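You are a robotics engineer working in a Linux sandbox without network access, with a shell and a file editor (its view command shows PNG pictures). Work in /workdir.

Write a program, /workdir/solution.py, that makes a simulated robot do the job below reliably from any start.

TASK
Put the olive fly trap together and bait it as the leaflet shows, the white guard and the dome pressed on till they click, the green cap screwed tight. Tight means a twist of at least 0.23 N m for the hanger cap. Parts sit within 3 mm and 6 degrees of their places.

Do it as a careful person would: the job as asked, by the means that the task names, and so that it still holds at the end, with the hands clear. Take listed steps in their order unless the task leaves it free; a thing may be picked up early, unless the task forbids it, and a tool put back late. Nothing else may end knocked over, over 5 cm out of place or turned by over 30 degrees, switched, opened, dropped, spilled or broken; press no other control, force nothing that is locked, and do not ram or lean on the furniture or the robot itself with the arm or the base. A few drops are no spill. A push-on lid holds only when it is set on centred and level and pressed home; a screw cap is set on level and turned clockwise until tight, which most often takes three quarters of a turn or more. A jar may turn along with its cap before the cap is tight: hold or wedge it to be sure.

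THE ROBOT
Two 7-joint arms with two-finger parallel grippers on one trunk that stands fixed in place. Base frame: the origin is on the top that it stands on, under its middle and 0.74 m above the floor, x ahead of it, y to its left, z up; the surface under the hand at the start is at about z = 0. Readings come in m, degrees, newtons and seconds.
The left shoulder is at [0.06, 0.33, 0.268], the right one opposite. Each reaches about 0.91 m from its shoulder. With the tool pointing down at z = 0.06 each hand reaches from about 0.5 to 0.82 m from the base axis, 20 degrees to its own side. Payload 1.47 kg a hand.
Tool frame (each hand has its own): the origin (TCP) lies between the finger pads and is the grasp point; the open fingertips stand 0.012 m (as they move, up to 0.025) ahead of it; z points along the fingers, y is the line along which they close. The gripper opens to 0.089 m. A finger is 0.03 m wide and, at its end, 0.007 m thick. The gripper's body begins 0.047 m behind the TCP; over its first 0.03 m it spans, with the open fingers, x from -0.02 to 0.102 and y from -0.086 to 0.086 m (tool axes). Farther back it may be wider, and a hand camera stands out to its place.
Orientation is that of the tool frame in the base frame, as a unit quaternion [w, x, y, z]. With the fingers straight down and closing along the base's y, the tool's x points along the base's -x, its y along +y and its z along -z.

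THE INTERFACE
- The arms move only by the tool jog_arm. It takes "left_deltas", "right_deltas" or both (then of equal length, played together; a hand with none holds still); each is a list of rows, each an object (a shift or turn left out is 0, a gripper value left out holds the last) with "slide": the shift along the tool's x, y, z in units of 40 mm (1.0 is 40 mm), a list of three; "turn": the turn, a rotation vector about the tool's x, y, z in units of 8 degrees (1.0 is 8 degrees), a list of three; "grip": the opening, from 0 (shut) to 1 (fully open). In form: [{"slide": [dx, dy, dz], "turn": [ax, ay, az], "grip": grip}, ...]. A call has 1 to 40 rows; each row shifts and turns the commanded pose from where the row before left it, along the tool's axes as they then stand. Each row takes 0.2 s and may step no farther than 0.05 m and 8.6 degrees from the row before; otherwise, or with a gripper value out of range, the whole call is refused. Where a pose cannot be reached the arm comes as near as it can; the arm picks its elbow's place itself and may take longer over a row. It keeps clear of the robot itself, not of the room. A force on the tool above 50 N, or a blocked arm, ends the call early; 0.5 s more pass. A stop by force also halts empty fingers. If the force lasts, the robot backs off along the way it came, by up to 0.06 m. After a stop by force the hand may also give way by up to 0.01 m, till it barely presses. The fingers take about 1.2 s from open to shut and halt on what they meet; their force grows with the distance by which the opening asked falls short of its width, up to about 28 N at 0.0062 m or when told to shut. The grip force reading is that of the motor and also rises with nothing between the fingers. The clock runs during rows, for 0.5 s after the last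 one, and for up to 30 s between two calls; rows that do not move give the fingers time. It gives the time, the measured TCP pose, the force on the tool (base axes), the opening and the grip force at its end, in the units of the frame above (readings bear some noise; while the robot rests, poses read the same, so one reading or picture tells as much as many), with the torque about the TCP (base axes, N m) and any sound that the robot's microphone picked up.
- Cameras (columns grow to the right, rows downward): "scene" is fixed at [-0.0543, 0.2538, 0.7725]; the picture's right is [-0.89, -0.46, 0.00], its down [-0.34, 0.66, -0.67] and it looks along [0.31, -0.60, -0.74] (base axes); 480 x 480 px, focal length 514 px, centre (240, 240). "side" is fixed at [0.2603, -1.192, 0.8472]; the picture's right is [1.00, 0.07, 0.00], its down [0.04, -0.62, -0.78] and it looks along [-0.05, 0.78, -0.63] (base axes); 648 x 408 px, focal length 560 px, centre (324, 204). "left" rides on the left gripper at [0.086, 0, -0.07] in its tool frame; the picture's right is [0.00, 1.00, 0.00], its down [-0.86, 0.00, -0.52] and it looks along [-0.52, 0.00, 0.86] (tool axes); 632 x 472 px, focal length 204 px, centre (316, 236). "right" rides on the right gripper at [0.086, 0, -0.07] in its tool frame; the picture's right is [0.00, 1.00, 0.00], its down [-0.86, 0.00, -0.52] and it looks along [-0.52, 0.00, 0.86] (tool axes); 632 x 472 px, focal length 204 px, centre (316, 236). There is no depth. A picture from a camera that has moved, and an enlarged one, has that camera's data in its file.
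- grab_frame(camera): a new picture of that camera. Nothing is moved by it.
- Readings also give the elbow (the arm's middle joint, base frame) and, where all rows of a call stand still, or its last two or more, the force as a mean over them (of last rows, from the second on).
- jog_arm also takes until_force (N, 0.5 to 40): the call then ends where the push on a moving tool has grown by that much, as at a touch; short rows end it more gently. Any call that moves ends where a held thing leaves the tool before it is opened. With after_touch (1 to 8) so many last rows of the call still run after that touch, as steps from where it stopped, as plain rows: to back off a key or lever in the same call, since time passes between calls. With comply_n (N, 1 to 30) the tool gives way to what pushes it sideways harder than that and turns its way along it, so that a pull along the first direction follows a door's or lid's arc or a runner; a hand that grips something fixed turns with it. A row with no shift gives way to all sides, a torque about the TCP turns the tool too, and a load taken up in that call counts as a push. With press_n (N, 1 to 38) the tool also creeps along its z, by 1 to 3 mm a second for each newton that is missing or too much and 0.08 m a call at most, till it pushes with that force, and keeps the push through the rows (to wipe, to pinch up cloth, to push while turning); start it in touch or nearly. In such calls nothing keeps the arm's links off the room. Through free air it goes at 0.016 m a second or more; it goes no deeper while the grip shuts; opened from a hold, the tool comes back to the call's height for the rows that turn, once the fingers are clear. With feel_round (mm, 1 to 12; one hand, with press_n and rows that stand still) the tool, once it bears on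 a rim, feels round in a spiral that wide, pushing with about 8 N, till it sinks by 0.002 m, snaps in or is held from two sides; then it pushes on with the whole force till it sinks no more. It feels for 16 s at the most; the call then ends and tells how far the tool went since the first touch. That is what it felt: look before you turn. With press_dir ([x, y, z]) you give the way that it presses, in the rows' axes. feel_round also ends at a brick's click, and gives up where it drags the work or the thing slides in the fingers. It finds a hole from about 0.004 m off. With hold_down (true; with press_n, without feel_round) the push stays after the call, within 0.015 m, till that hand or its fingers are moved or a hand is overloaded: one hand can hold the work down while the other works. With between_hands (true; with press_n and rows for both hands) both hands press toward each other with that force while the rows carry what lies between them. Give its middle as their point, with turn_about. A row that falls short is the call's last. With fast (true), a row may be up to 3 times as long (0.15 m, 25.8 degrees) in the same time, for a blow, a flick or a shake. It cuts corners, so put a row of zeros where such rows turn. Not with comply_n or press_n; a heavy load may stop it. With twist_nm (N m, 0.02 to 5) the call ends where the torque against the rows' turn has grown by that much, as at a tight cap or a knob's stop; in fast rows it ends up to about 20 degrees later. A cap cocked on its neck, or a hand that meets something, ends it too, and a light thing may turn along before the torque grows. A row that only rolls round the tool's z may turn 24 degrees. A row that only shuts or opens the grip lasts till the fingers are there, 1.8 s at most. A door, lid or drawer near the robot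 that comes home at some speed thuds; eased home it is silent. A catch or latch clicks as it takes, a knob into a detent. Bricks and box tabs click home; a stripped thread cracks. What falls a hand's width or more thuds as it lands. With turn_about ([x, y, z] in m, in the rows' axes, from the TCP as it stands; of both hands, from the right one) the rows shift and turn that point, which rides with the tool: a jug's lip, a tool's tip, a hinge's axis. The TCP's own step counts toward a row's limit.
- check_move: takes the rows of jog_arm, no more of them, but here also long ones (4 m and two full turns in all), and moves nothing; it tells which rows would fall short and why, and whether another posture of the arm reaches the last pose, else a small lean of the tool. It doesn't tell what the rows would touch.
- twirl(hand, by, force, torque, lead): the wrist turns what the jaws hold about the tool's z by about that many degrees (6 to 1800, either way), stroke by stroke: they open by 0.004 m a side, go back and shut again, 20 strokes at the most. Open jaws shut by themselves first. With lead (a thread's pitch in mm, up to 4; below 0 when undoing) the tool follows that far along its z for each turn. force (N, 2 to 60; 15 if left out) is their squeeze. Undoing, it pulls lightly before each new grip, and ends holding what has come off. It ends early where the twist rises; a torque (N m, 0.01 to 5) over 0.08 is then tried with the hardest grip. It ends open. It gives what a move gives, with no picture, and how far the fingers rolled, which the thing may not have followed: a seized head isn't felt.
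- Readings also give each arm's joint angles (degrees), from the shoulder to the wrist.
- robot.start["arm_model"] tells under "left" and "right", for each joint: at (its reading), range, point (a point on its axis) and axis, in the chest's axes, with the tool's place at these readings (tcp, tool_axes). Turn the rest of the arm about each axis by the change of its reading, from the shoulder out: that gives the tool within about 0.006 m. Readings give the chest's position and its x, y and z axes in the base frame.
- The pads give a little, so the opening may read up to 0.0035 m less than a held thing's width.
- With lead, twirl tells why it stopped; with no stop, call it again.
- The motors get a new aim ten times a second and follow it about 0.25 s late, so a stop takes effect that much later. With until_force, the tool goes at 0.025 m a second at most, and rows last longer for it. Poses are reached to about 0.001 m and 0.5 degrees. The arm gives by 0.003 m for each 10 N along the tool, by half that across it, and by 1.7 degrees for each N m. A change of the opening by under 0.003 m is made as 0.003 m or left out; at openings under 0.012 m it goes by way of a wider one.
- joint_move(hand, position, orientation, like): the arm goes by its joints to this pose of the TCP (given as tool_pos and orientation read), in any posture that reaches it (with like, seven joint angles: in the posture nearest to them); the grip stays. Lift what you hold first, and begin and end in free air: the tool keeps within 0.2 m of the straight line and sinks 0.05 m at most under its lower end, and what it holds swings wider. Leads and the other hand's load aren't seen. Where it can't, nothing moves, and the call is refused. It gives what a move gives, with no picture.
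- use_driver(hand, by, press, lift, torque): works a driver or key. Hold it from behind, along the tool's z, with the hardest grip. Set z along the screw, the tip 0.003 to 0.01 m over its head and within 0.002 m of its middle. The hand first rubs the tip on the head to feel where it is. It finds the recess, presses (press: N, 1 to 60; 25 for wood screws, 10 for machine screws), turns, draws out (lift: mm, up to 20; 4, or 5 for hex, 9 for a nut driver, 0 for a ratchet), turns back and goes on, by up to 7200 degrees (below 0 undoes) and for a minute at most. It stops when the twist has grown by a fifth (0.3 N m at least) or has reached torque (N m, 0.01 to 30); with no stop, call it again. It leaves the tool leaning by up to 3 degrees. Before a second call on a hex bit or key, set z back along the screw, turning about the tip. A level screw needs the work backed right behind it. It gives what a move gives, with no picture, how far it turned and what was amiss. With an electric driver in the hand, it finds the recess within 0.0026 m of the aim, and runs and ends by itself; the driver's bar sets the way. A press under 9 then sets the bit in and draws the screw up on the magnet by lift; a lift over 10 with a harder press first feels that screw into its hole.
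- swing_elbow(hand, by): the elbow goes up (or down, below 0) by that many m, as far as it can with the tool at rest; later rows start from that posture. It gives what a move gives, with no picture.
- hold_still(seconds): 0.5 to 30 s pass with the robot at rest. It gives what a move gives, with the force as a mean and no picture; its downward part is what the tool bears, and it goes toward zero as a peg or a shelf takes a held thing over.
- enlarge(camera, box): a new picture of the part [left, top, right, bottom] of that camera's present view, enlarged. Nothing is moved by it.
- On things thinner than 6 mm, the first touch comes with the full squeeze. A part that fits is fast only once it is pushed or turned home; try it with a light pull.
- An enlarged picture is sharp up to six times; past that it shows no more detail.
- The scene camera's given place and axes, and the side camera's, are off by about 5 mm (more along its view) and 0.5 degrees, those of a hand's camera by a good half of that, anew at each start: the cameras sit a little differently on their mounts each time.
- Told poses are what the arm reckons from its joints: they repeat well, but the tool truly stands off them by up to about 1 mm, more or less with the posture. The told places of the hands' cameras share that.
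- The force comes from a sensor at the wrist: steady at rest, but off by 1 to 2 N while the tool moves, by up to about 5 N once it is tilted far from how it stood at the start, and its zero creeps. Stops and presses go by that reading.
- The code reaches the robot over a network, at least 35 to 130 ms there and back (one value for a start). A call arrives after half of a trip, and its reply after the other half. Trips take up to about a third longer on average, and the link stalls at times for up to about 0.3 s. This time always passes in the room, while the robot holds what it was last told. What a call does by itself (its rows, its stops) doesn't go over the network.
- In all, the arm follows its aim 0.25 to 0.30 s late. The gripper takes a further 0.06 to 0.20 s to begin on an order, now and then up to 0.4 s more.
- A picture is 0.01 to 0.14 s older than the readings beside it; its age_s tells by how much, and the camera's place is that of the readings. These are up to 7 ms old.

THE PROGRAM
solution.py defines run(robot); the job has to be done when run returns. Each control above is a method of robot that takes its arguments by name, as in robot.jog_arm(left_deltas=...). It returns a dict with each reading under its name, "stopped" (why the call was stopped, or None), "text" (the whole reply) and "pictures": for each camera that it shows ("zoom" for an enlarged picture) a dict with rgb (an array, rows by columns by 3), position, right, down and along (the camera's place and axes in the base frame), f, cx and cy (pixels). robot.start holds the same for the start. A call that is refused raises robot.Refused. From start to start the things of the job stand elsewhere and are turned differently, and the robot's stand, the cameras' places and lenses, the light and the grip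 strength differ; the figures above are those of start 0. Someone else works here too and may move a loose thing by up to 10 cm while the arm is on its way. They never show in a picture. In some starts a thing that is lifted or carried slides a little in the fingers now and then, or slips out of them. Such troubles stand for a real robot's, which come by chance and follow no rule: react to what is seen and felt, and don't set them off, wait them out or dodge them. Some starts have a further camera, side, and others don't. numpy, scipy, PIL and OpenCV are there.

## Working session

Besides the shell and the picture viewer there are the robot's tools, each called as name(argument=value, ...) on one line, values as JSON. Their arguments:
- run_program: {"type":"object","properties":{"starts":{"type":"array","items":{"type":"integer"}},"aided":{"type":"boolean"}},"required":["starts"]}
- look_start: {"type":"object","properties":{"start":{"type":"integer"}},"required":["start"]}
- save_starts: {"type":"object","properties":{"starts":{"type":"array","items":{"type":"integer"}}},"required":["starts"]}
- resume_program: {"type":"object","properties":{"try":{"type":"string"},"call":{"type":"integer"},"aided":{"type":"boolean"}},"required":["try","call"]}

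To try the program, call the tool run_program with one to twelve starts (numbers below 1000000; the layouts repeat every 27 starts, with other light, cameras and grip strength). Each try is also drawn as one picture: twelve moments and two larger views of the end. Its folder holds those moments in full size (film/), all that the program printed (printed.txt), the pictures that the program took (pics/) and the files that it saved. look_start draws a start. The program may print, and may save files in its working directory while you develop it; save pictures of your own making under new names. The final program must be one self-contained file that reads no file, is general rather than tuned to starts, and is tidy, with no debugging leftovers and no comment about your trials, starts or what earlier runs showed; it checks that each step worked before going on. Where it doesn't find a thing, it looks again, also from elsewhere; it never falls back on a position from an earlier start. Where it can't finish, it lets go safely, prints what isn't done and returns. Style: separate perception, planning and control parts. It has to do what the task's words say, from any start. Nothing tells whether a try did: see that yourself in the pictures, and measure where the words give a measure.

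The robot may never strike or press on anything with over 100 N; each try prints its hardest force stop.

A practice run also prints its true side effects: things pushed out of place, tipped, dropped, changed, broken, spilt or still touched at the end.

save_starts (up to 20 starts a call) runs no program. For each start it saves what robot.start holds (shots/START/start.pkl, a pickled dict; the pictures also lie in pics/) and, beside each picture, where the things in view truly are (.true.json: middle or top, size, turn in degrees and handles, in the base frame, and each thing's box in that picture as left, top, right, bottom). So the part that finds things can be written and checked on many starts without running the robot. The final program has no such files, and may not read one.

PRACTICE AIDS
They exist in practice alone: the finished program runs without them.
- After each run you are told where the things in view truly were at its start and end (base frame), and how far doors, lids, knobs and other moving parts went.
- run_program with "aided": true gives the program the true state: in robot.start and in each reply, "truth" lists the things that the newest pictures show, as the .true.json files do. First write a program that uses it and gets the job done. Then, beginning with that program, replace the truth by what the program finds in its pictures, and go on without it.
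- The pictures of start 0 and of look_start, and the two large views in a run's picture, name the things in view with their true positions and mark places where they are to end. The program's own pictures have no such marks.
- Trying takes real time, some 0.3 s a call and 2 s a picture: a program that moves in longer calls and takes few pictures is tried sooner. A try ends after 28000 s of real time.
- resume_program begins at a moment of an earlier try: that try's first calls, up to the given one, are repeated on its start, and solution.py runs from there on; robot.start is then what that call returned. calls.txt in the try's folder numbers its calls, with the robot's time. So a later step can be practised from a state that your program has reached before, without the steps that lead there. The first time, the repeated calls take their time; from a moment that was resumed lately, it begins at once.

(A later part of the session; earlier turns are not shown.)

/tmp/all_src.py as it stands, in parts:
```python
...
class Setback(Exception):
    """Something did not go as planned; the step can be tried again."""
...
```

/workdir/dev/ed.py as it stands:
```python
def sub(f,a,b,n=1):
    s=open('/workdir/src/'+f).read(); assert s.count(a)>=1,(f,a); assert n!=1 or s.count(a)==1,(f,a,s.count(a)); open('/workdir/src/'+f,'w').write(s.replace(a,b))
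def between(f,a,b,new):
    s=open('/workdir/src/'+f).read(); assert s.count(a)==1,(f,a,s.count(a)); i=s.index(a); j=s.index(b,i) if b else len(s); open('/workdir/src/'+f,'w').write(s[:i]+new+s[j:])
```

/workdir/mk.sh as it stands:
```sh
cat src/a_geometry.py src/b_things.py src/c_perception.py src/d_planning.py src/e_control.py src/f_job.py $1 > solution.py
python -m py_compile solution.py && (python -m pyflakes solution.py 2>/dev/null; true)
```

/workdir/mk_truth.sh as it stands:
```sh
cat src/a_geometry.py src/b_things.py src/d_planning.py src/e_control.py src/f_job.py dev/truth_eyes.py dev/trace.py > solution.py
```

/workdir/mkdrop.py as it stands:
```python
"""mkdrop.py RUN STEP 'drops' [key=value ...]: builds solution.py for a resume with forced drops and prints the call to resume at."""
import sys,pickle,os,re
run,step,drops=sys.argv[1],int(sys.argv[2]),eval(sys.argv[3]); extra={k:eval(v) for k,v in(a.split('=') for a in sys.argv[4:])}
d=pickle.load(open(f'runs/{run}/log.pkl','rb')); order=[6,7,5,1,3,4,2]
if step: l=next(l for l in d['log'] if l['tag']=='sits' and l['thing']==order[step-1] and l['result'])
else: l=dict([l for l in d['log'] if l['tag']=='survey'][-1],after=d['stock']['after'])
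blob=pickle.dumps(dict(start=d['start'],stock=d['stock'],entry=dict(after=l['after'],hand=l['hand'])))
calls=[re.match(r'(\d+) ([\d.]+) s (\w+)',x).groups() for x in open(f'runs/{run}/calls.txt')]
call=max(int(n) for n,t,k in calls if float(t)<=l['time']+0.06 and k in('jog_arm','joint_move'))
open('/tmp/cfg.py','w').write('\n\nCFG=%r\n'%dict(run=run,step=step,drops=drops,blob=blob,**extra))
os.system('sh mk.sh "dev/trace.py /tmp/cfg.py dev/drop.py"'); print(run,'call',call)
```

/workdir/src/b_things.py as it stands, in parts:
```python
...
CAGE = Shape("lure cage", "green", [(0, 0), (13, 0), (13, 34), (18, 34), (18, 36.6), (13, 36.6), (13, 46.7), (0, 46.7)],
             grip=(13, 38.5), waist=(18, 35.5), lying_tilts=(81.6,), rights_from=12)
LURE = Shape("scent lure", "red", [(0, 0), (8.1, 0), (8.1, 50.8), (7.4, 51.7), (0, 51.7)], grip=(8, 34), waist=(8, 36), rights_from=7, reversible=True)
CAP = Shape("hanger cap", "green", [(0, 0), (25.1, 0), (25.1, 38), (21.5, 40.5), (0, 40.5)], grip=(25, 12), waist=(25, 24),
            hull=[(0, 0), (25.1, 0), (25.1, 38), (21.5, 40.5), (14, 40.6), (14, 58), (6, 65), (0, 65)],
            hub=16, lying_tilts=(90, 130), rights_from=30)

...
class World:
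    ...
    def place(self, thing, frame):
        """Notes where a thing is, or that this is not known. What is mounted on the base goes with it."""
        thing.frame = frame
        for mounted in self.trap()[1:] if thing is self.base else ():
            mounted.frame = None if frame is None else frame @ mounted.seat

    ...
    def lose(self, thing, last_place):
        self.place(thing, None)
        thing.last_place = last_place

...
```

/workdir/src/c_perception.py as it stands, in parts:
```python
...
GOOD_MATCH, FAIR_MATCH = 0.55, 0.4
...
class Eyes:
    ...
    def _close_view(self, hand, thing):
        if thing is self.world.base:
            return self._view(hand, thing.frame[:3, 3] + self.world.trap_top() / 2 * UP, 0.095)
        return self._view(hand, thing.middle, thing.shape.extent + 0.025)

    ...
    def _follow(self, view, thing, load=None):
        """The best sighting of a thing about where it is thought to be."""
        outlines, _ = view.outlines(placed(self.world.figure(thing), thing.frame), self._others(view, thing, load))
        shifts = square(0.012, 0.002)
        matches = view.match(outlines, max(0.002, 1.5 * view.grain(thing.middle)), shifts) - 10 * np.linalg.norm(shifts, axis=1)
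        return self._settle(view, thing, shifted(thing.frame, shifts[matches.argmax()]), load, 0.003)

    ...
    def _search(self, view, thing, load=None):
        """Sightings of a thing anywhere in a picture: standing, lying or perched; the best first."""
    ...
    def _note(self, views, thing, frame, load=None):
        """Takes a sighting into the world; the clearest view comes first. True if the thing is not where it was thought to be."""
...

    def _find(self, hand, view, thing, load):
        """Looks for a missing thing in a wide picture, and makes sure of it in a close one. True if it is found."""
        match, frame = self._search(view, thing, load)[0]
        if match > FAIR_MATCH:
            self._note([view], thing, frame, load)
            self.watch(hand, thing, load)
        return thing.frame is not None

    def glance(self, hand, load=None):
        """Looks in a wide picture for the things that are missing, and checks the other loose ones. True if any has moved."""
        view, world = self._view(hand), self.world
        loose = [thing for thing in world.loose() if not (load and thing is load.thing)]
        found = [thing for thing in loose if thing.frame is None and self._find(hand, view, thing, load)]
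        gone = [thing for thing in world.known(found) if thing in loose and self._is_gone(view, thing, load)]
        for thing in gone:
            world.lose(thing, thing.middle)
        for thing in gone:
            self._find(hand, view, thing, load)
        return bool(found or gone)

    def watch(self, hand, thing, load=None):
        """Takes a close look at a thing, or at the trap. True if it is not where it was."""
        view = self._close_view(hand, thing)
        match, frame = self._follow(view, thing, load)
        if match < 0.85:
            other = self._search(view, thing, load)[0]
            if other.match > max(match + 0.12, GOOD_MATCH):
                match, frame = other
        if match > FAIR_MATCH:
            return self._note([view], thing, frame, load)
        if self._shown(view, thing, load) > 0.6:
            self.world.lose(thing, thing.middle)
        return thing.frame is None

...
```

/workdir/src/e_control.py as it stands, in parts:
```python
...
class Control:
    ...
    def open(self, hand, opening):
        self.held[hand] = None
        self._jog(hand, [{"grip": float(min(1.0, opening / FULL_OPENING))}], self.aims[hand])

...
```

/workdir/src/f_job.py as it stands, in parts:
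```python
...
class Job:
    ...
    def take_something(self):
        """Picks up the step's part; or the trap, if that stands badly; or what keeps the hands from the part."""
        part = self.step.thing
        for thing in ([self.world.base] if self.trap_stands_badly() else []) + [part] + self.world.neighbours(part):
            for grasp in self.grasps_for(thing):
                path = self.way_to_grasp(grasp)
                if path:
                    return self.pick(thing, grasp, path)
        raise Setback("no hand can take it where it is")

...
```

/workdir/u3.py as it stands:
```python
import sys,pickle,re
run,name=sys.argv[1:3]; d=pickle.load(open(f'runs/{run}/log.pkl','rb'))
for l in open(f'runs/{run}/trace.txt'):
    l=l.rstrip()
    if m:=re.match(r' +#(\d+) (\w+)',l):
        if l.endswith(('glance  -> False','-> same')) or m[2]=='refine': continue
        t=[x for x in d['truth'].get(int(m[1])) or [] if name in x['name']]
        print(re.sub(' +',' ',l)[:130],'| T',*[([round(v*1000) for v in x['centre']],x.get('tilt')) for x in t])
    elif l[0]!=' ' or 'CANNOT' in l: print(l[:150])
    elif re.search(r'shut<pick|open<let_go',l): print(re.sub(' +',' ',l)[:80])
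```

```bash
cd /workdir && python u3.py 046_start32 cage | grep -v -- 'watch.*-> False' | cut -c1-130 | tail -n +6 | head -70
```

```text
 #10 sits dome -> True base [1.1, 2.8, 0.0] turn 0 | T ([229, 317, 24], 0)
 230.9 l shut<pick<take_something p[235.7, 316.4, 45.2] y-180 l 20 w35.1 F[0.7, 
 238.4 l open<let_go<release p[347.8, 275.9, 45.4] y-210 l 20 w48.1 F[0.4, -0.1,
 263.0 r shut<pick<take_something p[342.5, 279.4, 63.1] y-165 l -0 w25.7 F[-0.2,
=== FORCED DROP lure cage 25 172 time 267.7
lure cage: it slipped out of the fingers
 #19 watch lure cage -> True lure cage [-4.7, 3.1, -7.1] turn 83 | T ([-40, 85, 16], 81)
 #18 glance -> True lure cage at [-40.0, 85.0, 16.0] tilt 82 h 164 | T ([-40, 85, 16], 81)
 313.6 l shut<pick<take_something p[-63.7, 92.1, 30.7] y-197 l-38 w35.6 F[-1.0, 
lure cage: the arm fell short
   CANNOT left [ 0.228 -0.173  0.052] [-201.   40.] left hand would fall short: row 3 (row 3: the arm would meet the robot's body;
   CANNOT left [ 0.228 -0.143  0.052] [-201.   40.] left hand would fall short: row 3 (row 3: the arm would meet the robot's body;
   CANNOT left [ 0.258 -0.143  0.052] [-201.   40.] left hand would fall short: row 3 (row 3: the arm would meet the robot's body;
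   CANNOT left [ 0.259 -0.169  0.052] [-171.   40.] left hand would fall short: row 4 (row 4: the arm would meet the robot's body;
   CANNOT left [ 0.229 -0.139  0.052] [-171.   40.] left hand would fall short: row 4 (row 4: the arm would meet the robot's body;
 342.4 l open<let_go<release p[318.3, 101.1, 52.1] y-171 l 40 w48.3 F[1.2, 0.0, 
 #24 glance -> False lure cage [-2.1, -1.1, 0.0] turn 0 | T ([310, 100, 24], 0)
 367.1 r shut<pick<take_something p[310.5, 99.7, 63.2] y-150 l 0 w25.7 F[0.1, -0
=== FORCED DROP lure cage 50 90 time 370.0
lure cage: it slipped out of the fingers
 #27 glance -> True lure cage at [198.0, 145.0, 16.0] tilt 82 h 120 | T ([198, 145, 16], 81)
 391.9 r shut<pick<take_something p[191.7, 156.3, 31.1] y -60 l-10 w35.6 F[0.2, 
 402.5 r open<let_go<release p[352.4, 273.1, 30.9] y-210 l -5 w47.5 F[0.1, -0.2,
 422.0 r shut<pick<take_something p[354.4, 275.9, 30.2] y -28 l-30 w35.1 F[0.6, 
 435.7 r open<let_go<release p[344.7, 277.1, 44.8] y-238 l 40 w48.1 F[0.6, 0.7, 
 450.3 r shut<pick<take_something p[343.8, 277.5, 62.9] y-165 l -0 w25.7 F[0.0, 
=== FORCED DROP lure cage 15 260 time 455.0
lure cage: it slipped out of the fingers
 #45 watch lure cage -> True lure cage LOST | T ([187, 6, 162], 0)
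 #49 watch lure cage -> True lure cage LOST | T ([187, 6, 162], 0)
 #51 glance -> True lure cage at [293.0, -353.0, 16.0] tilt 82 h -108 | T ([187, 6, 162], 0)
 #53 glance -> True lure cage LOST | T ([187, 6, 162], 0)
lure cage: things are not where they were
 #54 glance -> True lure cage at [77.0, 252.0, 16.0] tilt 82 h -59 | T ([187, 6, 162], 0)
lure cage: no hand can take it where it is
lure cage: no hand can take it where it is
lure cage: no hand can take it where it is
lure cage: no hand can take it where it is
lure cage: no hand can take it where it is
lure cage: no hand can take it where it is
Stopped: too many setbacks in a row. Not done: lure cage.
real 367 cpu 50 pictures 56
```

```bash
cd /workdir && python u4.py 046_start32 3 44 45 49 52 54 55; grep -E '#(4[3-9]|5)' runs/046_start32/trace.txt | cut -c1-120
```

```text
52 tilt 82 facing 0.84 [-0. -0.] match 0.00
54 tilt 82 facing 0.95 [-0. -0.] match 0.94
55 tilt 82 facing 0.95 [-0. -0.] match 0.00
     #5 glance  -> False  
     #43 glance  -> False  
     #45 watch lure cage -> True  lure cage LOST
     #44 glance  -> False  
     #46 glance  -> False  
     #47 glance  -> False  
     #49 watch lure cage -> True  lure cage LOST
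     #48 glance  -> False  
     #50 glance  -> False  
     #52 watch lure cage -> False  
     #51 glance  -> True  lure cage at [293.0, -353.0, 16.0] tilt 82 h -108
     #53 glance  -> True  lure cage LOST
     #55 watch lure cage -> False  
     #54 glance  -> True  lure cage at [77.0, 252.0, 16.0] tilt 82 h -59
```

View /workdir/v/a.png

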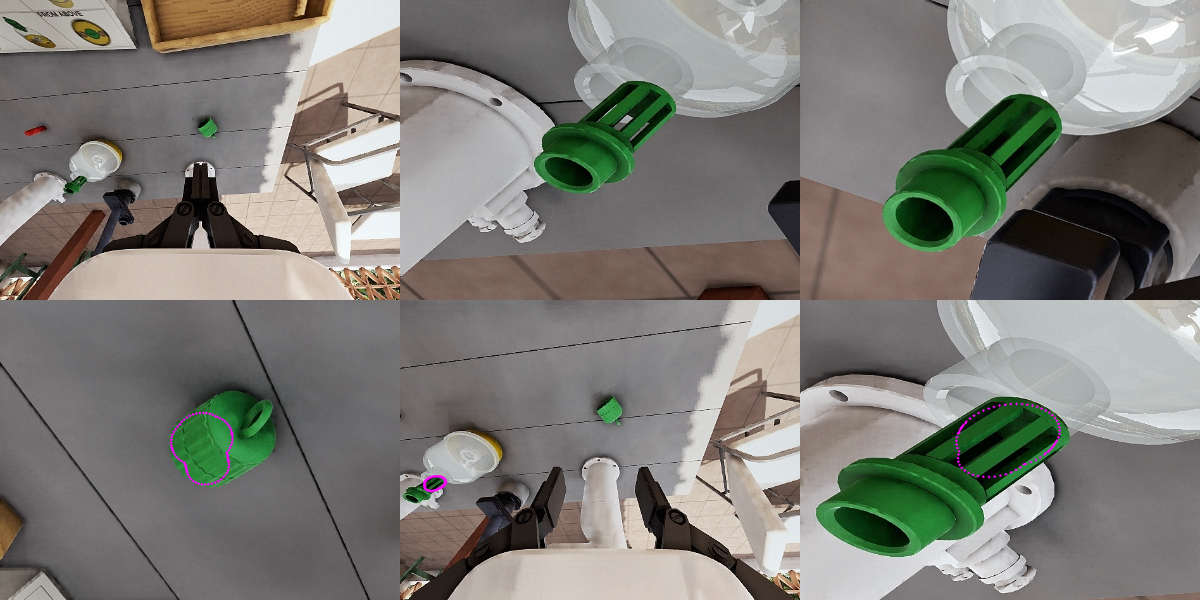

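```bash
cd /workdir && cat > /tmp/e.py <<'EOF'
exec(open('dev/ed.py').read())
between('c_perception.py','    def _find(self','    def glance(self','''    def _look_closely(self, hand, thing, load):
        """A close picture of where a thing is thought to be, and its best sighting there."""
        view = self._close_view(hand, thing)
        sighting = self._follow(view, thing, load)
        if sighting.match < 0.85:
            other = self._search(view, thing, load)[0]
            if other.match > max(sighting.match + 0.12, GOOD_MATCH):
                return view, other
        return view, sighting

    def _find(self, hand, view, thing, load):
        """Looks for a missing thing in a wide picture, and makes sure of it in a close one. True if it is found."""
        for last in (False, True):
            view, (match, frame) = self._look_closely(hand, thing, load) if last else (view, self._search(view, thing, load)[0])
            if match < FAIR_MATCH:
                self.world.place(thing, None)
                return False
            self._note([view], thing, frame, load)
        return True

''')
between('c_perception.py','''        view = self._close_view(hand, thing)
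        match, frame = self._follow(view, thing, load)
        if match < 0.85''','''        if match > FAIR_MATCH:
            return self._note([view], thing, frame, load)''','''        view, (match, frame) = self._look_closely(hand, thing, load)
''')
sub('b_things.py','lying_tilts=(81.6,), rights_from=12)','''lying_tilts=(81.6,), rights_from=12,
             perches=[(4, 120, 10), (7, 128, 20), (8, 137.5, 0), (13, 137.5, 0), (18, 137.5, 0)])''')
sub('b_things.py',''' grip=(8, 34), waist=(8, 36), rights_from=7, reversible=True)''','''
             grip=(8, 34), waist=(8, 36), rights_from=7, perches=[(5, 140, 12), (6, 150.7, 0), (11, 150.7, 0)], reversible=True)''')
sub('b_things.py','lying_tilts=(90, 130), rights_from=30)','lying_tilts=(90, 130), rights_from=30, perches=[(4, 139, 0), (7, 135, 10), (11, 134, 20), (16, 133, 30)])')
sub('f_job.py','''        raise Setback("no hand can take it where it is")''','''        self.world.lose(part, part.middle)
        raise Setback("no hand can take it where it is")''')
EOF
python /tmp/e.py; python mkdrop.py 029_start32 3 '{"lure cage":[(15,260),(11,10),(8,80),(5,200)],"scent lure":[(30,0),(14,100),(8,200),(4,300)],"hanger cap":[(30,10),(18,100),(10,200),(5,300),(0,0)]}' count=4
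```

```text
029_start32 call 103
```

resume_program(try="029_start32", call=103, aided=true)

```text
start 32: the program ran to its end; ended at 416 s after 223 calls; force stops 0; side effects: none; picture: runs/047_start32/film.png
truly, at the start (base frame, m): fly trap base middle [0.189, 0.013, 0.021], turned 173.0 degrees; bait tablet middle [0.179, 0.145, 0.01], turned 30.0 degrees; bait tablet middle [0.419, 0.224, 0.01], turned -7.0 degrees; lure cage middle [0.229, 0.317, 0.024], turned 8.0 degrees; scent lure middle [0.308, 0.187, 0.026], turned -68.0 degrees; bee guard middle [0.381, 0.064, 0.007], turned 107.0 degrees; trap dome middle [0.295, -0.208, 0.054], turned 154.0 degrees; hanger cap middle [0.258, -0.379, 0.025], turned -148.0 degrees; fly trap leaflet middle [0.598, -0.001, 0.133], turned -94.0 degrees; left harvest box middle [0.59, 0.44, 0.038], turned -92.0 degrees; right harvest box middle [0.59, -0.44, 0.038], turned -88.0 degrees
truly, at the end (base frame, m): fly trap base middle [0.31, -0.2, 0.021], turned 172.0 degrees; bait tablet middle [0.27, -0.194, 0.014], turned 6.0 degrees; bait tablet middle [0.35, -0.205, 0.014], turned -106.0 degrees; lure cage middle [0.302, -0.202, 0.15], turned -63.0 degrees; scent lure middle [0.308, 0.187, 0.026], turned -68.0 degrees; bee guard middle [0.31, -0.2, 0.04], turned 151.0 degrees; trap dome middle [0.31, -0.2, 0.084], turned -177.0 degrees; hanger cap middle [0.258, -0.379, 0.025], turned -148.0 degrees
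lure cage: it slipped out of the fingers
=== FORCED DROP lure cage 11 10 time 262.9
lure cage: it slipped out of the fingers
lure cage: the fingers did not close on it as they should
lure cage: things are not where they were
lure cage: things are not where they were
lure cage: things are not where they were
lure cage: things are not where they were
lure cage: the fingers did not close on it as they should
lure cage: things are not where they were
Stopped: too many setbacks in a row. Not done: lure cage, scent lure, hanger cap.
real 268 cpu 32 pictures 46
```

```bash
cd /workdir && python u3.py 047_start32 cage | cut -c1-130 | sed -n '/FORCED/,$p' | head -50
```

```text
=== FORCED DROP lure cage 11 10 time 262.9
lure cage: it slipped out of the fingers
 #18 glance -> True lure cage at [183.0, 13.0, 154.0] tilt 25 h 172 | T ([182, 12, 150], 78)
 #21 watch lure cage -> False lure cage [-6.1, -2.3, 0.1] turn 1 | T ([182, 12, 150], 78)
 286.0 r shut<pick<take_something p[160.2, 13.6, 192.1] y -7 l 25 w0.0 F[-0.4, -
lure cage: the fingers did not close on it as they should
 #23 glance -> True base [2.7, 0.6, 0.0] turn 0; lure cage LOST | T ([184, 15, 150], 80)
lure cage: things are not where they were
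 #28 glance -> True lure cage at [187.0, 13.0, 154.0] tilt 24 h -141 | T ([184, 15, 150], 80)
 #30 glance -> True lure cage [108.1, 80.7, -130.4] turn 99 | T ([184, 15, 150], 80)
lure cage: things are not where they were
 #32 glance -> True lure cage [-99.7, -74.7, 131.0] turn 24 | T ([184, 15, 150], 80)
lure cage: things are not where they were
 #34 glance -> True lure cage LOST | T ([184, 15, 150], 80)
lure cage: things are not where they were
 #36 glance -> True lure cage at [117.0, 22.0, 23.0] tilt 0 h 0 | T ([184, 15, 150], 80)
 #39 watch base -> False base [3.2, -0.4, 0.0] turn 0 | T ([188, 13, 150], 83)
 372.1 l shut<pick<take_something p[196.2, 8.0, 145.0] y 60 l -0 w49.1 F[0.5, -0
lure cage: the fingers did not close on it as they should
 #41 glance -> False base [5.3, -0.9, 0.0] turn 0 | T ([198, 9, 151], 87)
 #42 watch base -> False base [0.3, 0.2, 0.0] turn 0 | T ([198, 9, 151], 87)
 394.1 r shut<pick<take_something p[211.5, 15.2, 144.6] y-165 l 0 w39.2 F[0.5, 0
 403.5 r open<let_go<release p[316.1, -198.1, 144.5] y-165 l 0 w50.5 F[0.7, -0.5
 #45 glance -> True lure cage LOST | T ([302, -202, 150], 81)
lure cage: things are not where they were
Stopped: too many setbacks in a row. Not done: lure cage, scent lure, hanger cap.
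real 268 cpu 32 pictures 46
```

```bash
cd /workdir && cat > /tmp/e.py <<'EOF'
exec(open('dev/ed.py').read())
sub('b_things.py','(13, 137.5, 0), (18, 137.5, 0)])','(13, 137.5, 0), (18, 137.5, 0),\n                      (1, 134, 82), (8, 134, 80), (6, 134, -82), (13, 135, -87)])')
sub('b_things.py','perches=[(5, 140, 12), (6, 150.7, 0), (11, 150.7, 0)], reversible=True)','reversible=True,\n             perches=[(5, 140, 12), (6, 150.7, 0), (11, 150.7, 0), (1, 150, 90), (8, 150, 90)])')
EOF
python /tmp/e.py; python mkdrop.py 029_start32 3 '{"lure cage":[(15,260),(11,10),(8,80),(5,200)],"scent lure":[(30,0),(14,100),(8,200),(4,300)],"hanger cap":[(30,10),(18,100),(10,200),(5,300),(0,0)]}' count=4
```

```text
029_start32 call 103
```

resume_program(try="029_start32", call=103, aided=true)

```text
start 32: the program ran to its end; ended at 1135 s after 885 calls; force stops 0; side effects: none; picture: runs/048_start32/film.png
truly, at the start (base frame, m): fly trap base middle [0.189, 0.013, 0.021], turned 173.0 degrees; bait tablet middle [0.179, 0.145, 0.01], turned 30.0 degrees; bait tablet middle [0.419, 0.224, 0.01], turned -7.0 degrees; lure cage middle [0.229, 0.317, 0.024], turned 8.0 degrees; scent lure middle [0.308, 0.187, 0.026], turned -68.0 degrees; bee guard middle [0.381, 0.064, 0.007], turned 107.0 degrees; trap dome middle [0.295, -0.208, 0.054], turned 154.0 degrees; hanger cap middle [0.258, -0.379, 0.025], turned -148.0 degrees; fly trap leaflet middle [0.598, -0.001, 0.133], turned -94.0 degrees; left harvest box middle [0.59, 0.44, 0.038], turned -92.0 degrees; right harvest box middle [0.59, -0.44, 0.038], turned -88.0 degrees
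truly, at the end (base frame, m): fly trap base middle [0.193, 0.002, 0.021], turned 133.0 degrees; bait tablet middle [0.165, 0.032, 0.014], turned -32.0 degrees; bait tablet middle [0.221, -0.027, 0.014], turned -144.0 degrees; lure cage middle [0.194, 0.003, 0.128], turned -76.0 degrees; scent lure middle [0.195, 0.004, 0.134], turned -108.0 degrees; bee guard middle [0.193, 0.002, 0.04], turned 112.0 degrees; trap dome middle [0.193, 0.002, 0.084], turned 143.0 degrees; hanger cap middle [0.193, 0.002, 0.159], turned -142.0 degrees
=== FORCED DROP lure cage 15 260 time 239.7
lure cage: it slipped out of the fingers
=== FORCED DROP lure cage 11 10 time 261.1
lure cage: it slipped out of the fingers
=== FORCED DROP lure cage 8 80 time 289.1
lure cage: it slipped out of the fingers
=== FORCED DROP lure cage 5 200 time 349.8
lure cage: it slipped out of the fingers
=== FORCED DROP scent lure 30 0 time 467.0
scent lure: it slipped out of the fingers
=== FORCED DROP scent lure 14 100 time 528.9
scent lure: it slipped out of the fingers
scent lure: it has swung between the fingers
scent lure: it is not where it was
scent lure: it slipped out of the fingers
scent lure: it is not where it was
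=== FORCED DROP scent lure 4 300 time 694.1
scent lure: it slipped out of the fingers
=== FORCED DROP hanger cap 30 10 time 837.5
hanger cap: it slipped out of the fingers
=== FORCED DROP hanger cap 18 100 time 898.9
hanger cap: it slipped out of the fingers
=== FORCED DROP hanger cap 10 200 time 927.6
hanger cap: it slipped out of the fingers
=== FORCED DROP hanger cap 5 300 time 957.2
hanger cap: it slipped out of the fingers
=== FORCED DROP hanger cap 0 0 time 1043.6
hanger cap: it slipped out of the fingers
The cap took a twist of 0.42 N m.
The trap is put together and baited.
real 1078 cpu 59 pictures 145
```

```bash
cd /workdir && cat > /tmp/e.py <<'EOF'
exec(open('dev/ed.py').read())
between('c_perception.py','        for last in (False, True):','    def glance(self','''        match, frame = self._search(view, thing, load)[0]
        if match > FAIR_MATCH:
            self._note([view], thing, frame, load)
            view, (match, frame) = self._look_closely(hand, thing, load)
        if match > FAIR_MATCH:
            self._note([view], thing, frame, load)
        else:
            self.world.place(thing, None)
        return thing.frame is not None

''')
EOF
python /tmp/e.py; sh mk.sh dev/trace.py; cp -r src src_049
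```

```text
(no output)
```

run_program(starts=[55,56,57,58,59,60,61,62,63,64,65,34])

```text
start 55: the program ran to its end; ended at 438 s after 316 calls; force stops 0; side effects: none; picture: runs/049_start55/film.png
truly, at the start (base frame, m): fly trap base middle [0.356, 0.278, 0.021], turned -134.0 degrees; bait tablet middle [0.233, 0.265, 0.01], turned -92.0 degrees; bait tablet middle [0.306, 0.483, 0.01], turned 102.0 degrees; lure cage middle [0.359, 0.535, 0.024], turned 123.0 degrees; scent lure middle [0.234, 0.152, 0.026], turned 109.0 degrees; bee guard middle [0.334, 0.125, 0.007], turned 169.0 degrees; trap dome middle [0.126, 0.118, 0.054], turned -176.0 degrees; hanger cap middle [0.266, -0.22, 0.025], turned 12.0 degrees; fly trap leaflet middle [0.59, 0.181, 0.133], turned -84.0 degrees; left harvest box middle [0.59, 0.64, 0.038], turned -92.0 degrees; right harvest box middle [0.59, -0.24, 0.038], turned -88.0 degrees
truly, at the end (base frame, m): fly trap base middle [0.368, 0.28, 0.021], turned 149.0 degrees; bait tablet middle [0.402, 0.26, 0.014], turned -108.0 degrees; bait tablet middle [0.333, 0.301, 0.014], turned 42.0 degrees; lure cage middle [0.367, 0.28, 0.128], turned 0.0 degrees; scent lure middle [0.368, 0.281, 0.134], turned -1.0 degrees; bee guard middle [0.368, 0.28, 0.04], turned -12.0 degrees; trap dome middle [0.368, 0.28, 0.084], turned 137.0 degrees; hanger cap middle [0.368, 0.28, 0.159], turned 120.0 degrees
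The cap took a twist of 0.38 N m.
The trap is put together and baited.
real 804 cpu 50 pictures 55

start 56: the program ran to its end; ended at 171 s after 140 calls; force stops 0; side effects: none; picture: runs/049_start56/film.png
truly, at the start (base frame, m): fly trap base middle [0.213, -0.051, 0.021], turned 149.0 degrees; bait tablet middle [0.055, -0.231, 0.01], turned -179.0 degrees; bait tablet middle [0.442, 0.183, 0.01], turned -138.0 degrees; lure cage middle [0.292, 0.18, 0.024], turned -49.0 degrees; scent lure middle [0.385, -0.045, 0.026], turned 142.0 degrees; bee guard middle [0.344, 0.048, 0.007], turned 87.0 degrees; trap dome middle [0.277, -0.249, 0.054], turned -74.0 degrees; hanger cap middle [0.234, -0.416, 0.025], turned -145.0 degrees; fly trap leaflet middle [0.564, -0.119, 0.133], turned -90.0 degrees; left harvest box middle [0.59, 0.34, 0.038], turned -92.0 degrees
truly, at the end (base frame, m): fly trap base middle [0.214, -0.052, 0.021], turned 149.0 degrees; bait tablet middle [0.055, -0.231, 0.01], turned -179.0 degrees; bait tablet middle [0.248, -0.073, 0.014], turned -124.0 degrees; lure cage middle [0.292, 0.18, 0.024], turned -49.0 degrees; scent lure middle [0.385, -0.045, 0.026], turned 142.0 degrees; bee guard middle [0.344, 0.048, 0.007], turned 87.0 degrees; trap dome middle [0.277, -0.249, 0.054], turned -74.0 degrees; hanger cap middle [0.234, -0.416, 0.025], turned -145.0 degrees; filter head middle [0.32, 0.903, 0.015], turned 0.0 degrees
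tablet: no hand can take it where it is
tablet: no hand can take it where it is
tablet: no hand can take it where it is
tablet: no hand can take it where it is
tablet: no hand can take it where it is
tablet: no hand can take it where it is
tablet: no hand can take it where it is
tablet: no hand can take it where it is
tablet: no hand can take it where it is
tablet: no hand can take it where it is
tablet: no hand can take it where it is
tablet: no hand can take it where it is
tablet: no hand can take it where it is
tablet: no hand can take it where it is
tablet: no hand can take it where it is
tablet: no hand can take it where it is
Stopped: tablet did not work out. Not done: tablet, bee guard, dome, lure cage, scent lure, hanger cap.
real 389 cpu 67 pictures 46

start 57: the program ran to its end; ended at 450 s after 345 calls; force stops 0; side effects: none; picture: runs/049_start57/film.png
truly, at the start (base frame, m): fly trap base middle [0.284, 0.044, 0.021], turned -174.0 degrees; bait tablet middle [0.392, -0.047, 0.01], turned -161.0 degrees; bait tablet middle [0.159, -0.112, 0.01], turned 118.0 degrees; lure cage middle [0.156, 0.096, 0.024], turned -170.0 degrees; scent lure middle [0.213, -0.052, 0.026], turned -45.0 degrees; bee guard middle [0.251, 0.174, 0.007], turned -153.0 degrees; trap dome middle [0.221, -0.323, 0.054], turned -17.0 degrees; hanger cap middle [0.084, -0.078, 0.025], turned -73.0 degrees; fly trap leaflet middle [0.556, 0.014, 0.133], turned -90.0 degrees; right harvest box middle [0.59, -0.44, 0.038], turned -88.0 degrees
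truly, at the end (base frame, m): fly trap base middle [0.298, 0.034, 0.021], turned 140.0 degrees; bait tablet middle [0.329, 0.009, 0.014], turned 54.0 degrees; bait tablet middle [0.267, 0.06, 0.014], turned 156.0 degrees; lure cage middle [0.298, 0.034, 0.128], turned 129.0 degrees; scent lure middle [0.298, 0.034, 0.134], turned -92.0 degrees; bee guard middle [0.298, 0.034, 0.04], turned 118.0 degrees; trap dome middle [0.298, 0.034, 0.084], turned -33.0 degrees; hanger cap middle [0.298, 0.034, 0.159], turned 43.0 degrees
The cap took a twist of 0.34 N m.
The trap is put together and baited.
real 840 cpu 50 pictures 62

start 58: the program ran to its end; ended at 496 s after 365 calls; force stops 0; side effects: none; picture: runs/049_start58/film.png
truly, at the start (base frame, m): fly trap base middle [0.226, -0.081, 0.021], turned 178.0 degrees; bait tablet middle [0.388, -0.101, 0.01], turned 7.0 degrees; bait tablet middle [0.205, 0.099, 0.01], turned -21.0 degrees; lure cage middle [0.149, -0.272, 0.024], turned 3.0 degrees; scent lure middle [0.116, -0.001, 0.026], turned 35.0 degrees; bee guard middle [0.319, 0.046, 0.007], turned 92.0 degrees; trap dome middle [0.317, -0.281, 0.054], turned -80.0 degrees; hanger cap middle [0.367, -0.486, 0.025], turned -163.0 degrees; fly trap leaflet middle [0.556, -0.213, 0.133], turned -83.0 degrees; left harvest box middle [0.59, 0.24, 0.038], turned -92.0 degrees
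truly, at the end (base frame, m): fly trap base middle [0.233, -0.09, 0.021], turned 98.0 degrees; bait tablet middle [0.24, -0.13, 0.014], turned 45.0 degrees; bait tablet middle [0.227, -0.05, 0.014], turned -177.0 degrees; lure cage middle [0.233, -0.09, 0.128], turned -139.0 degrees; scent lure middle [0.233, -0.09, 0.134], turned -123.0 degrees; bee guard middle [0.233, -0.09, 0.04], turned -48.0 degrees; trap dome middle [0.233, -0.09, 0.084], turned 172.0 degrees; hanger cap middle [0.233, -0.09, 0.159], turned -171.0 degrees; filter head middle [0.32, 0.803, 0.015], turned 0.0 degrees
tablet: it does not show in its place
hanger cap: things are not where they were
The cap took a twist of 0.35 N m.
The trap is put together and baited.
real 903 cpu 51 pictures 63

start 59: the program ran to its end; ended at 421 s after 324 calls; force stops 0; side effects: none; picture: runs/049_start59/film.png
truly, at the start (base frame, m): fly trap base middle [0.189, 0.013, 0.021], turned 173.0 degrees; bait tablet middle [0.179, 0.145, 0.01], turned 30.0 degrees; bait tablet middle [0.419, 0.224, 0.01], turned -7.0 degrees; lure cage middle [0.229, 0.317, 0.024], turned 8.0 degrees; scent lure middle [0.308, 0.187, 0.026], turned -68.0 degrees; bee guard middle [0.381, 0.064, 0.007], turned 107.0 degrees; trap dome middle [0.295, -0.208, 0.054], turned 154.0 degrees; hanger cap middle [0.258, -0.379, 0.025], turned -148.0 degrees; fly trap leaflet middle [0.598, -0.001, 0.133], turned -94.0 degrees; right harvest box middle [0.59, -0.44, 0.038], turned -88.0 degrees
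truly, at the end (base frame, m): fly trap base middle [0.197, 0.005, 0.021], turned 108.0 degrees; bait tablet middle [0.185, 0.043, 0.014], turned -56.0 degrees; bait tablet middle [0.21, -0.034, 0.014], turned -170.0 degrees; lure cage middle [0.198, 0.004, 0.128], turned -57.0 degrees; scent lure middle [0.197, 0.005, 0.134], turned -89.0 degrees; bee guard middle [0.197, 0.005, 0.04], turned 102.0 degrees; trap dome middle [0.197, 0.005, 0.084], turned 119.0 degrees; hanger cap middle [0.197, 0.005, 0.159], turned 165.0 degrees
The cap took a twist of 0.35 N m.
The trap is put together and baited.
real 803 cpu 49 pictures 59

start 60: the program ran to its end; ended at 626 s after 506 calls; force stops 0; side effects: none; picture: runs/049_start60/film.png
truly, at the start (base frame, m): fly trap base middle [0.22, 0.171, 0.021], turned 89.0 degrees; bait tablet middle [0.108, 0.147, 0.01], turned 102.0 degrees; bait tablet middle [0.272, 0.363, 0.01], turned -136.0 degrees; lure cage middle [0.104, 0.2, 0.024], turned -43.0 degrees; scent lure middle [0.052, 0.198, 0.026], turned 141.0 degrees; bee guard middle [0.208, 0.373, 0.007], turned 72.0 degrees; trap dome middle [0.158, -0.024, 0.054], turned -10.0 degrees; hanger cap middle [0.169, -0.184, 0.025], turned -5.0 degrees; fly trap leaflet middle [0.545, 0.144, 0.133], turned -94.0 degrees; left harvest box middle [0.54, 0.59, 0.038], turned -92.0 degrees; right harvest box middle [0.54, -0.29, 0.038], turned -88.0 degrees
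truly, at the end (base frame, m): fly trap base middle [0.232, 0.163, 0.021], turned -8.0 degrees; bait tablet middle [0.193, 0.168, 0.014], turned 70.0 degrees; bait tablet middle [0.272, 0.158, 0.014], turned 171.0 degrees; lure cage middle [0.233, 0.163, 0.128], turned 159.0 degrees; scent lure middle [0.233, 0.163, 0.134], turned 25.0 degrees; bee guard middle [0.232, 0.163, 0.04], turned 19.0 degrees; trap dome middle [0.232, 0.163, 0.084], turned -138.0 degrees; hanger cap middle [0.232, 0.163, 0.159], turned 97.0 degrees
tablet: it is not where it was
tablet: things are not where they were
tablet: it does not show in its place
tablet: it has to be put on again
tablet: things are not where they were
tablet: things are not where they were
The cap took a twist of 0.36 N m.
The trap is put together and baited.
real 1078 cpu 67 pictures 88

start 61: the program ran to its end; ended at 573 s after 487 calls; force stops 0; side effects: none; picture: runs/049_start61/film.png
truly, at the start (base frame, m): fly trap base middle [0.155, -0.14, 0.021], turned 43.0 degrees; bait tablet middle [0.4, -0.019, 0.01], turned -114.0 degrees; bait tablet middle [0.334, -0.188, 0.01], turned -118.0 degrees; lure cage middle [0.197, 0.031, 0.024], turned -167.0 degrees; scent lure middle [0.132, -0.008, 0.026], turned -114.0 degrees; bee guard middle [0.369, -0.311, 0.007], turned -92.0 degrees; trap dome middle [0.207, -0.447, 0.054], turned -112.0 degrees; hanger cap middle [0.377, -0.538, 0.025], turned -77.0 degrees; fly trap leaflet middle [0.569, -0.265, 0.133], turned -82.0 degrees; right harvest box middle [0.59, -0.69, 0.038], turned -88.0 degrees; left harvest box middle [0.59, 0.19, 0.038], turned -92.0 degrees
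truly, at the end (base frame, m): fly trap base middle [0.335, 0.17, 0.021], turned -24.0 degrees; bait tablet middle [0.372, 0.155, 0.014], turned 127.0 degrees; bait tablet middle [0.298, 0.186, 0.014], turned -176.0 degrees; lure cage middle [0.335, 0.17, 0.128], turned 97.0 degrees; scent lure middle [0.335, 0.17, 0.134], turned 99.0 degrees; bee guard middle [0.335, 0.17, 0.04], turned -127.0 degrees; trap dome middle [0.335, 0.17, 0.084], turned -89.0 degrees; hanger cap middle [0.335, 0.17, 0.159], turned 2.0 degrees
bee guard: it is not where it was
bee guard: it is not where it was
The cap took a twist of 0.39 N m.
The trap is put together and baited.
real 987 cpu 70 pictures 64

start 62: the program ran to its end; ended at 541 s after 420 calls; force stops 0; side effects: none; picture: runs/049_start62/film.png
truly, at the start (base frame, m): fly trap base middle [0.262, -0.257, 0.021], turned -92.0 degrees; bait tablet middle [0.225, -0.142, 0.01], turned 160.0 degrees; bait tablet middle [0.208, -0.06, 0.01], turned 101.0 degrees; lure cage middle [0.388, -0.165, 0.024], turned 156.0 degrees; scent lure middle [0.458, -0.109, 0.026], turned -51.0 degrees; bee guard middle [0.114, -0.229, 0.007], turned -130.0 degrees; trap dome middle [0.241, -0.438, 0.054], turned 86.0 degrees; hanger cap middle [0.428, -0.436, 0.025], turned 132.0 degrees; fly trap leaflet middle [0.597, -0.274, 0.133], turned -90.0 degrees; right harvest box middle [0.59, -0.69, 0.038], turned -88.0 degrees; left harvest box middle [0.59, 0.19, 0.038], turned -92.0 degrees
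truly, at the end (base frame, m): fly trap base middle [0.365, -0.049, 0.021], turned -141.0 degrees; bait tablet middle [0.334, -0.075, 0.014], turned 35.0 degrees; bait tablet middle [0.396, -0.023, 0.014], turned 35.0 degrees; lure cage middle [0.364, -0.05, 0.128], turned -166.0 degrees; scent lure middle [0.363, -0.049, 0.134], turned -118.0 degrees; bee guard middle [0.365, -0.049, 0.04], turned 179.0 degrees; trap dome middle [0.365, -0.049, 0.084], turned -39.0 degrees; hanger cap middle [0.365, -0.049, 0.159], turned -71.0 degrees; filter head middle [0.32, 0.753, 0.015], turned 0.0 degrees; drain plate middle [0.15, 0.839, 0.006], turned 0.0 degrees; feed plate middle [0.33, 0.839, 0.006], turned 0.0 degrees
tablet: it slipped out of the fingers
dome: it is not where it was
lure cage: it slipped out of the fingers
The cap took a twist of 0.36 N m.
The trap is put together and baited.
real 942 cpu 55 pictures 75

start 63: the program ran to its end; ended at 480 s after 336 calls; force stops 0; side effects: none; picture: runs/049_start63/film.png
truly, at the start (base frame, m): fly trap base middle [0.301, -0.26, 0.021], turned 179.0 degrees; bait tablet middle [0.129, -0.133, 0.01], turned -98.0 degrees; bait tablet middle [0.14, -0.22, 0.01], turned -49.0 degrees; lure cage middle [0.283, -0.097, 0.024], turned -121.0 degrees; scent lure middle [0.254, -0.17, 0.026], turned 94.0 degrees; bee guard middle [0.2, -0.08, 0.007], turned -66.0 degrees; trap dome middle [0.261, -0.426, 0.054], turned -4.0 degrees; hanger cap middle [0.202, -0.624, 0.025], turned 16.0 degrees; fly trap leaflet middle [0.524, -0.256, 0.133], turned -84.0 degrees; left harvest box middle [0.54, 0.19, 0.038], turned -92.0 degrees; right harvest box middle [0.54, -0.69, 0.038],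 turned -88.0 degrees
truly, at the end (base frame, m): fly trap base middle [0.288, 0.194, 0.021], turned 89.0 degrees; bait tablet middle [0.288, 0.234, 0.014], turned -172.0 degrees; bait tablet middle [0.287, 0.153, 0.014], turned -19.0 degrees; lure cage middle [0.288, 0.193, 0.128], turned 169.0 degrees; scent lure middle [0.287, 0.193, 0.134], turned 7.0 degrees; bee guard middle [0.288, 0.194, 0.04], turned -67.0 degrees; trap dome middle [0.288, 0.194, 0.084], turned 40.0 degrees; hanger cap middle [0.288, 0.194, 0.159], turned -96.0 degrees
The cap took a twist of 0.36 N m.
The trap is put together and baited.
real 854 cpu 45 pictures 59

start 64: the program ran to its end; ended at 496 s after 378 calls; force stops 0; side effects: none; picture: runs/049_start64/film.png
truly, at the start (base frame, m): fly trap base middle [0.18, 0.084, 0.021], turned 52.0 degrees; bait tablet middle [0.239, 0.355, 0.01], turned 111.0 degrees; bait tablet middle [0.24, 0.274, 0.01], turned 15.0 degrees; lure cage middle [0.382, 0.461, 0.024], turned 66.0 degrees; scent lure middle [0.32, 0.224, 0.026], turned -105.0 degrees; bee guard middle [0.322, 0.139, 0.007], turned 171.0 degrees; trap dome middle [0.365, -0.113, 0.054], turned -23.0 degrees; hanger cap middle [0.21, -0.294, 0.025], turned 39.0 degrees; fly trap leaflet middle [0.614, 0.111, 0.133], turned -89.0 degrees; left harvest box middle [0.59, 0.54, 0.038], turned -92.0 degrees
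truly, at the end (base frame, m): fly trap base middle [0.188, 0.084, 0.021], turned -12.0 degrees; bait tablet middle [0.148, 0.092, 0.014], turned 104.0 degrees; bait tablet middle [0.227, 0.077, 0.014], turned 0.0 degrees; lure cage middle [0.188, 0.085, 0.128], turned -152.0 degrees; scent lure middle [0.187, 0.086, 0.134], turned -121.0 degrees; bee guard middle [0.188, 0.084, 0.04], turned 62.0 degrees; trap dome middle [0.188, 0.084, 0.084], turned -126.0 degrees; hanger cap middle [0.188, 0.084, 0.159], turned -52.0 degrees
dome: it slipped out of the fingers
The cap took a twist of 0.36 N m.
The trap is put together and baited.
real 892 cpu 57 pictures 66

start 65: the program ran to its end; ended at 493 s after 378 calls; force stops 0; side effects: none; picture: runs/049_start65/film.png
truly, at the start (base frame, m): fly trap base middle [0.221, -0.221, 0.021], turned -32.0 degrees; bait tablet middle [0.198, 0.027, 0.01], turned 140.0 degrees; bait tablet middle [0.03, -0.089, 0.01], turned -89.0 degrees; lure cage middle [0.067, 0.1, 0.024], turned -48.0 degrees; scent lure middle [0.199, -0.095, 0.026], turned 85.0 degrees; bee guard middle [0.052, -0.179, 0.007], turned -113.0 degrees; trap dome middle [0.282, -0.415, 0.054], turned 104.0 degrees; hanger cap middle [0.018, -0.462, 0.025], turned -121.0 degrees; fly trap leaflet middle [0.554, -0.131, 0.133], turned -93.0 degrees; right harvest box middle [0.54, -0.59, 0.038], turned -88.0 degrees; left harvest box middle [0.54, 0.29, 0.038], turned -92.0 degrees
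truly, at the end (base frame, m): fly trap base middle [0.329, -0.175, 0.021], turned -62.0 degrees; bait tablet middle [0.348, -0.21, 0.014], turned 78.0 degrees; bait tablet middle [0.309, -0.14, 0.014], turned -95.0 degrees; lure cage middle [0.329, -0.176, 0.128], turned -93.0 degrees; scent lure middle [0.33, -0.177, 0.134], turned 85.0 degrees; bee guard middle [0.329, -0.175, 0.04], turned 127.0 degrees; trap dome middle [0.329, -0.175, 0.084], turned 44.0 degrees; hanger cap middle [0.329, -0.175, 0.159], turned -10.0 degrees; filter head middle [0.27, 0.853, 0.015], turned 0.0 degrees
tablet: it is not where it was
hanger cap: things are not where they were
The cap took a twist of 0.43 N m.
The trap is put together and baited.
real 902 cpu 57 pictures 68

start 34: the program ran to its end; ended at 460 s after 371 calls; force stops 0; side effects: none; picture: runs/049_start34/film.png
truly, at the start (base frame, m): fly trap base middle [0.155, -0.14, 0.021], turned 43.0 degrees; bait tablet middle [0.4, -0.019, 0.01], turned -114.0 degrees; bait tablet middle [0.334, -0.188, 0.01], turned -118.0 degrees; lure cage middle [0.197, 0.031, 0.024], turned -167.0 degrees; scent lure middle [0.132, -0.008, 0.026], turned -114.0 degrees; bee guard middle [0.369, -0.311, 0.007], turned -92.0 degrees; trap dome middle [0.207, -0.447, 0.054], turned -112.0 degrees; hanger cap middle [0.377, -0.538, 0.025], turned -77.0 degrees; fly trap leaflet middle [0.569, -0.264, 0.133], turned -82.0 degrees; right harvest box middle [0.59, -0.69, 0.038], turned -88.0 degrees; left harvest box middle [0.59, 0.19, 0.038], turned -92.0 degrees
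truly, at the end (base frame, m): fly trap base middle [0.325, 0.162, 0.021], turned -2.0 degrees; bait tablet middle [0.366, 0.161, 0.014], turned 139.0 degrees; bait tablet middle [0.285, 0.163, 0.014], turned -147.0 degrees; lure cage middle [0.326, 0.162, 0.128], turned 131.0 degrees; scent lure middle [0.327, 0.163, 0.134], turned 120.0 degrees; bee guard middle [0.325, 0.162, 0.04], turned -77.0 degrees; trap dome middle [0.325, 0.162, 0.084], turned -67.0 degrees; hanger cap middle [0.325, 0.162, 0.159], turned 94.0 degrees
The cap took a twist of 0.36 N m.
The trap is put together and baited.
real 844 cpu 53 pictures 56
```

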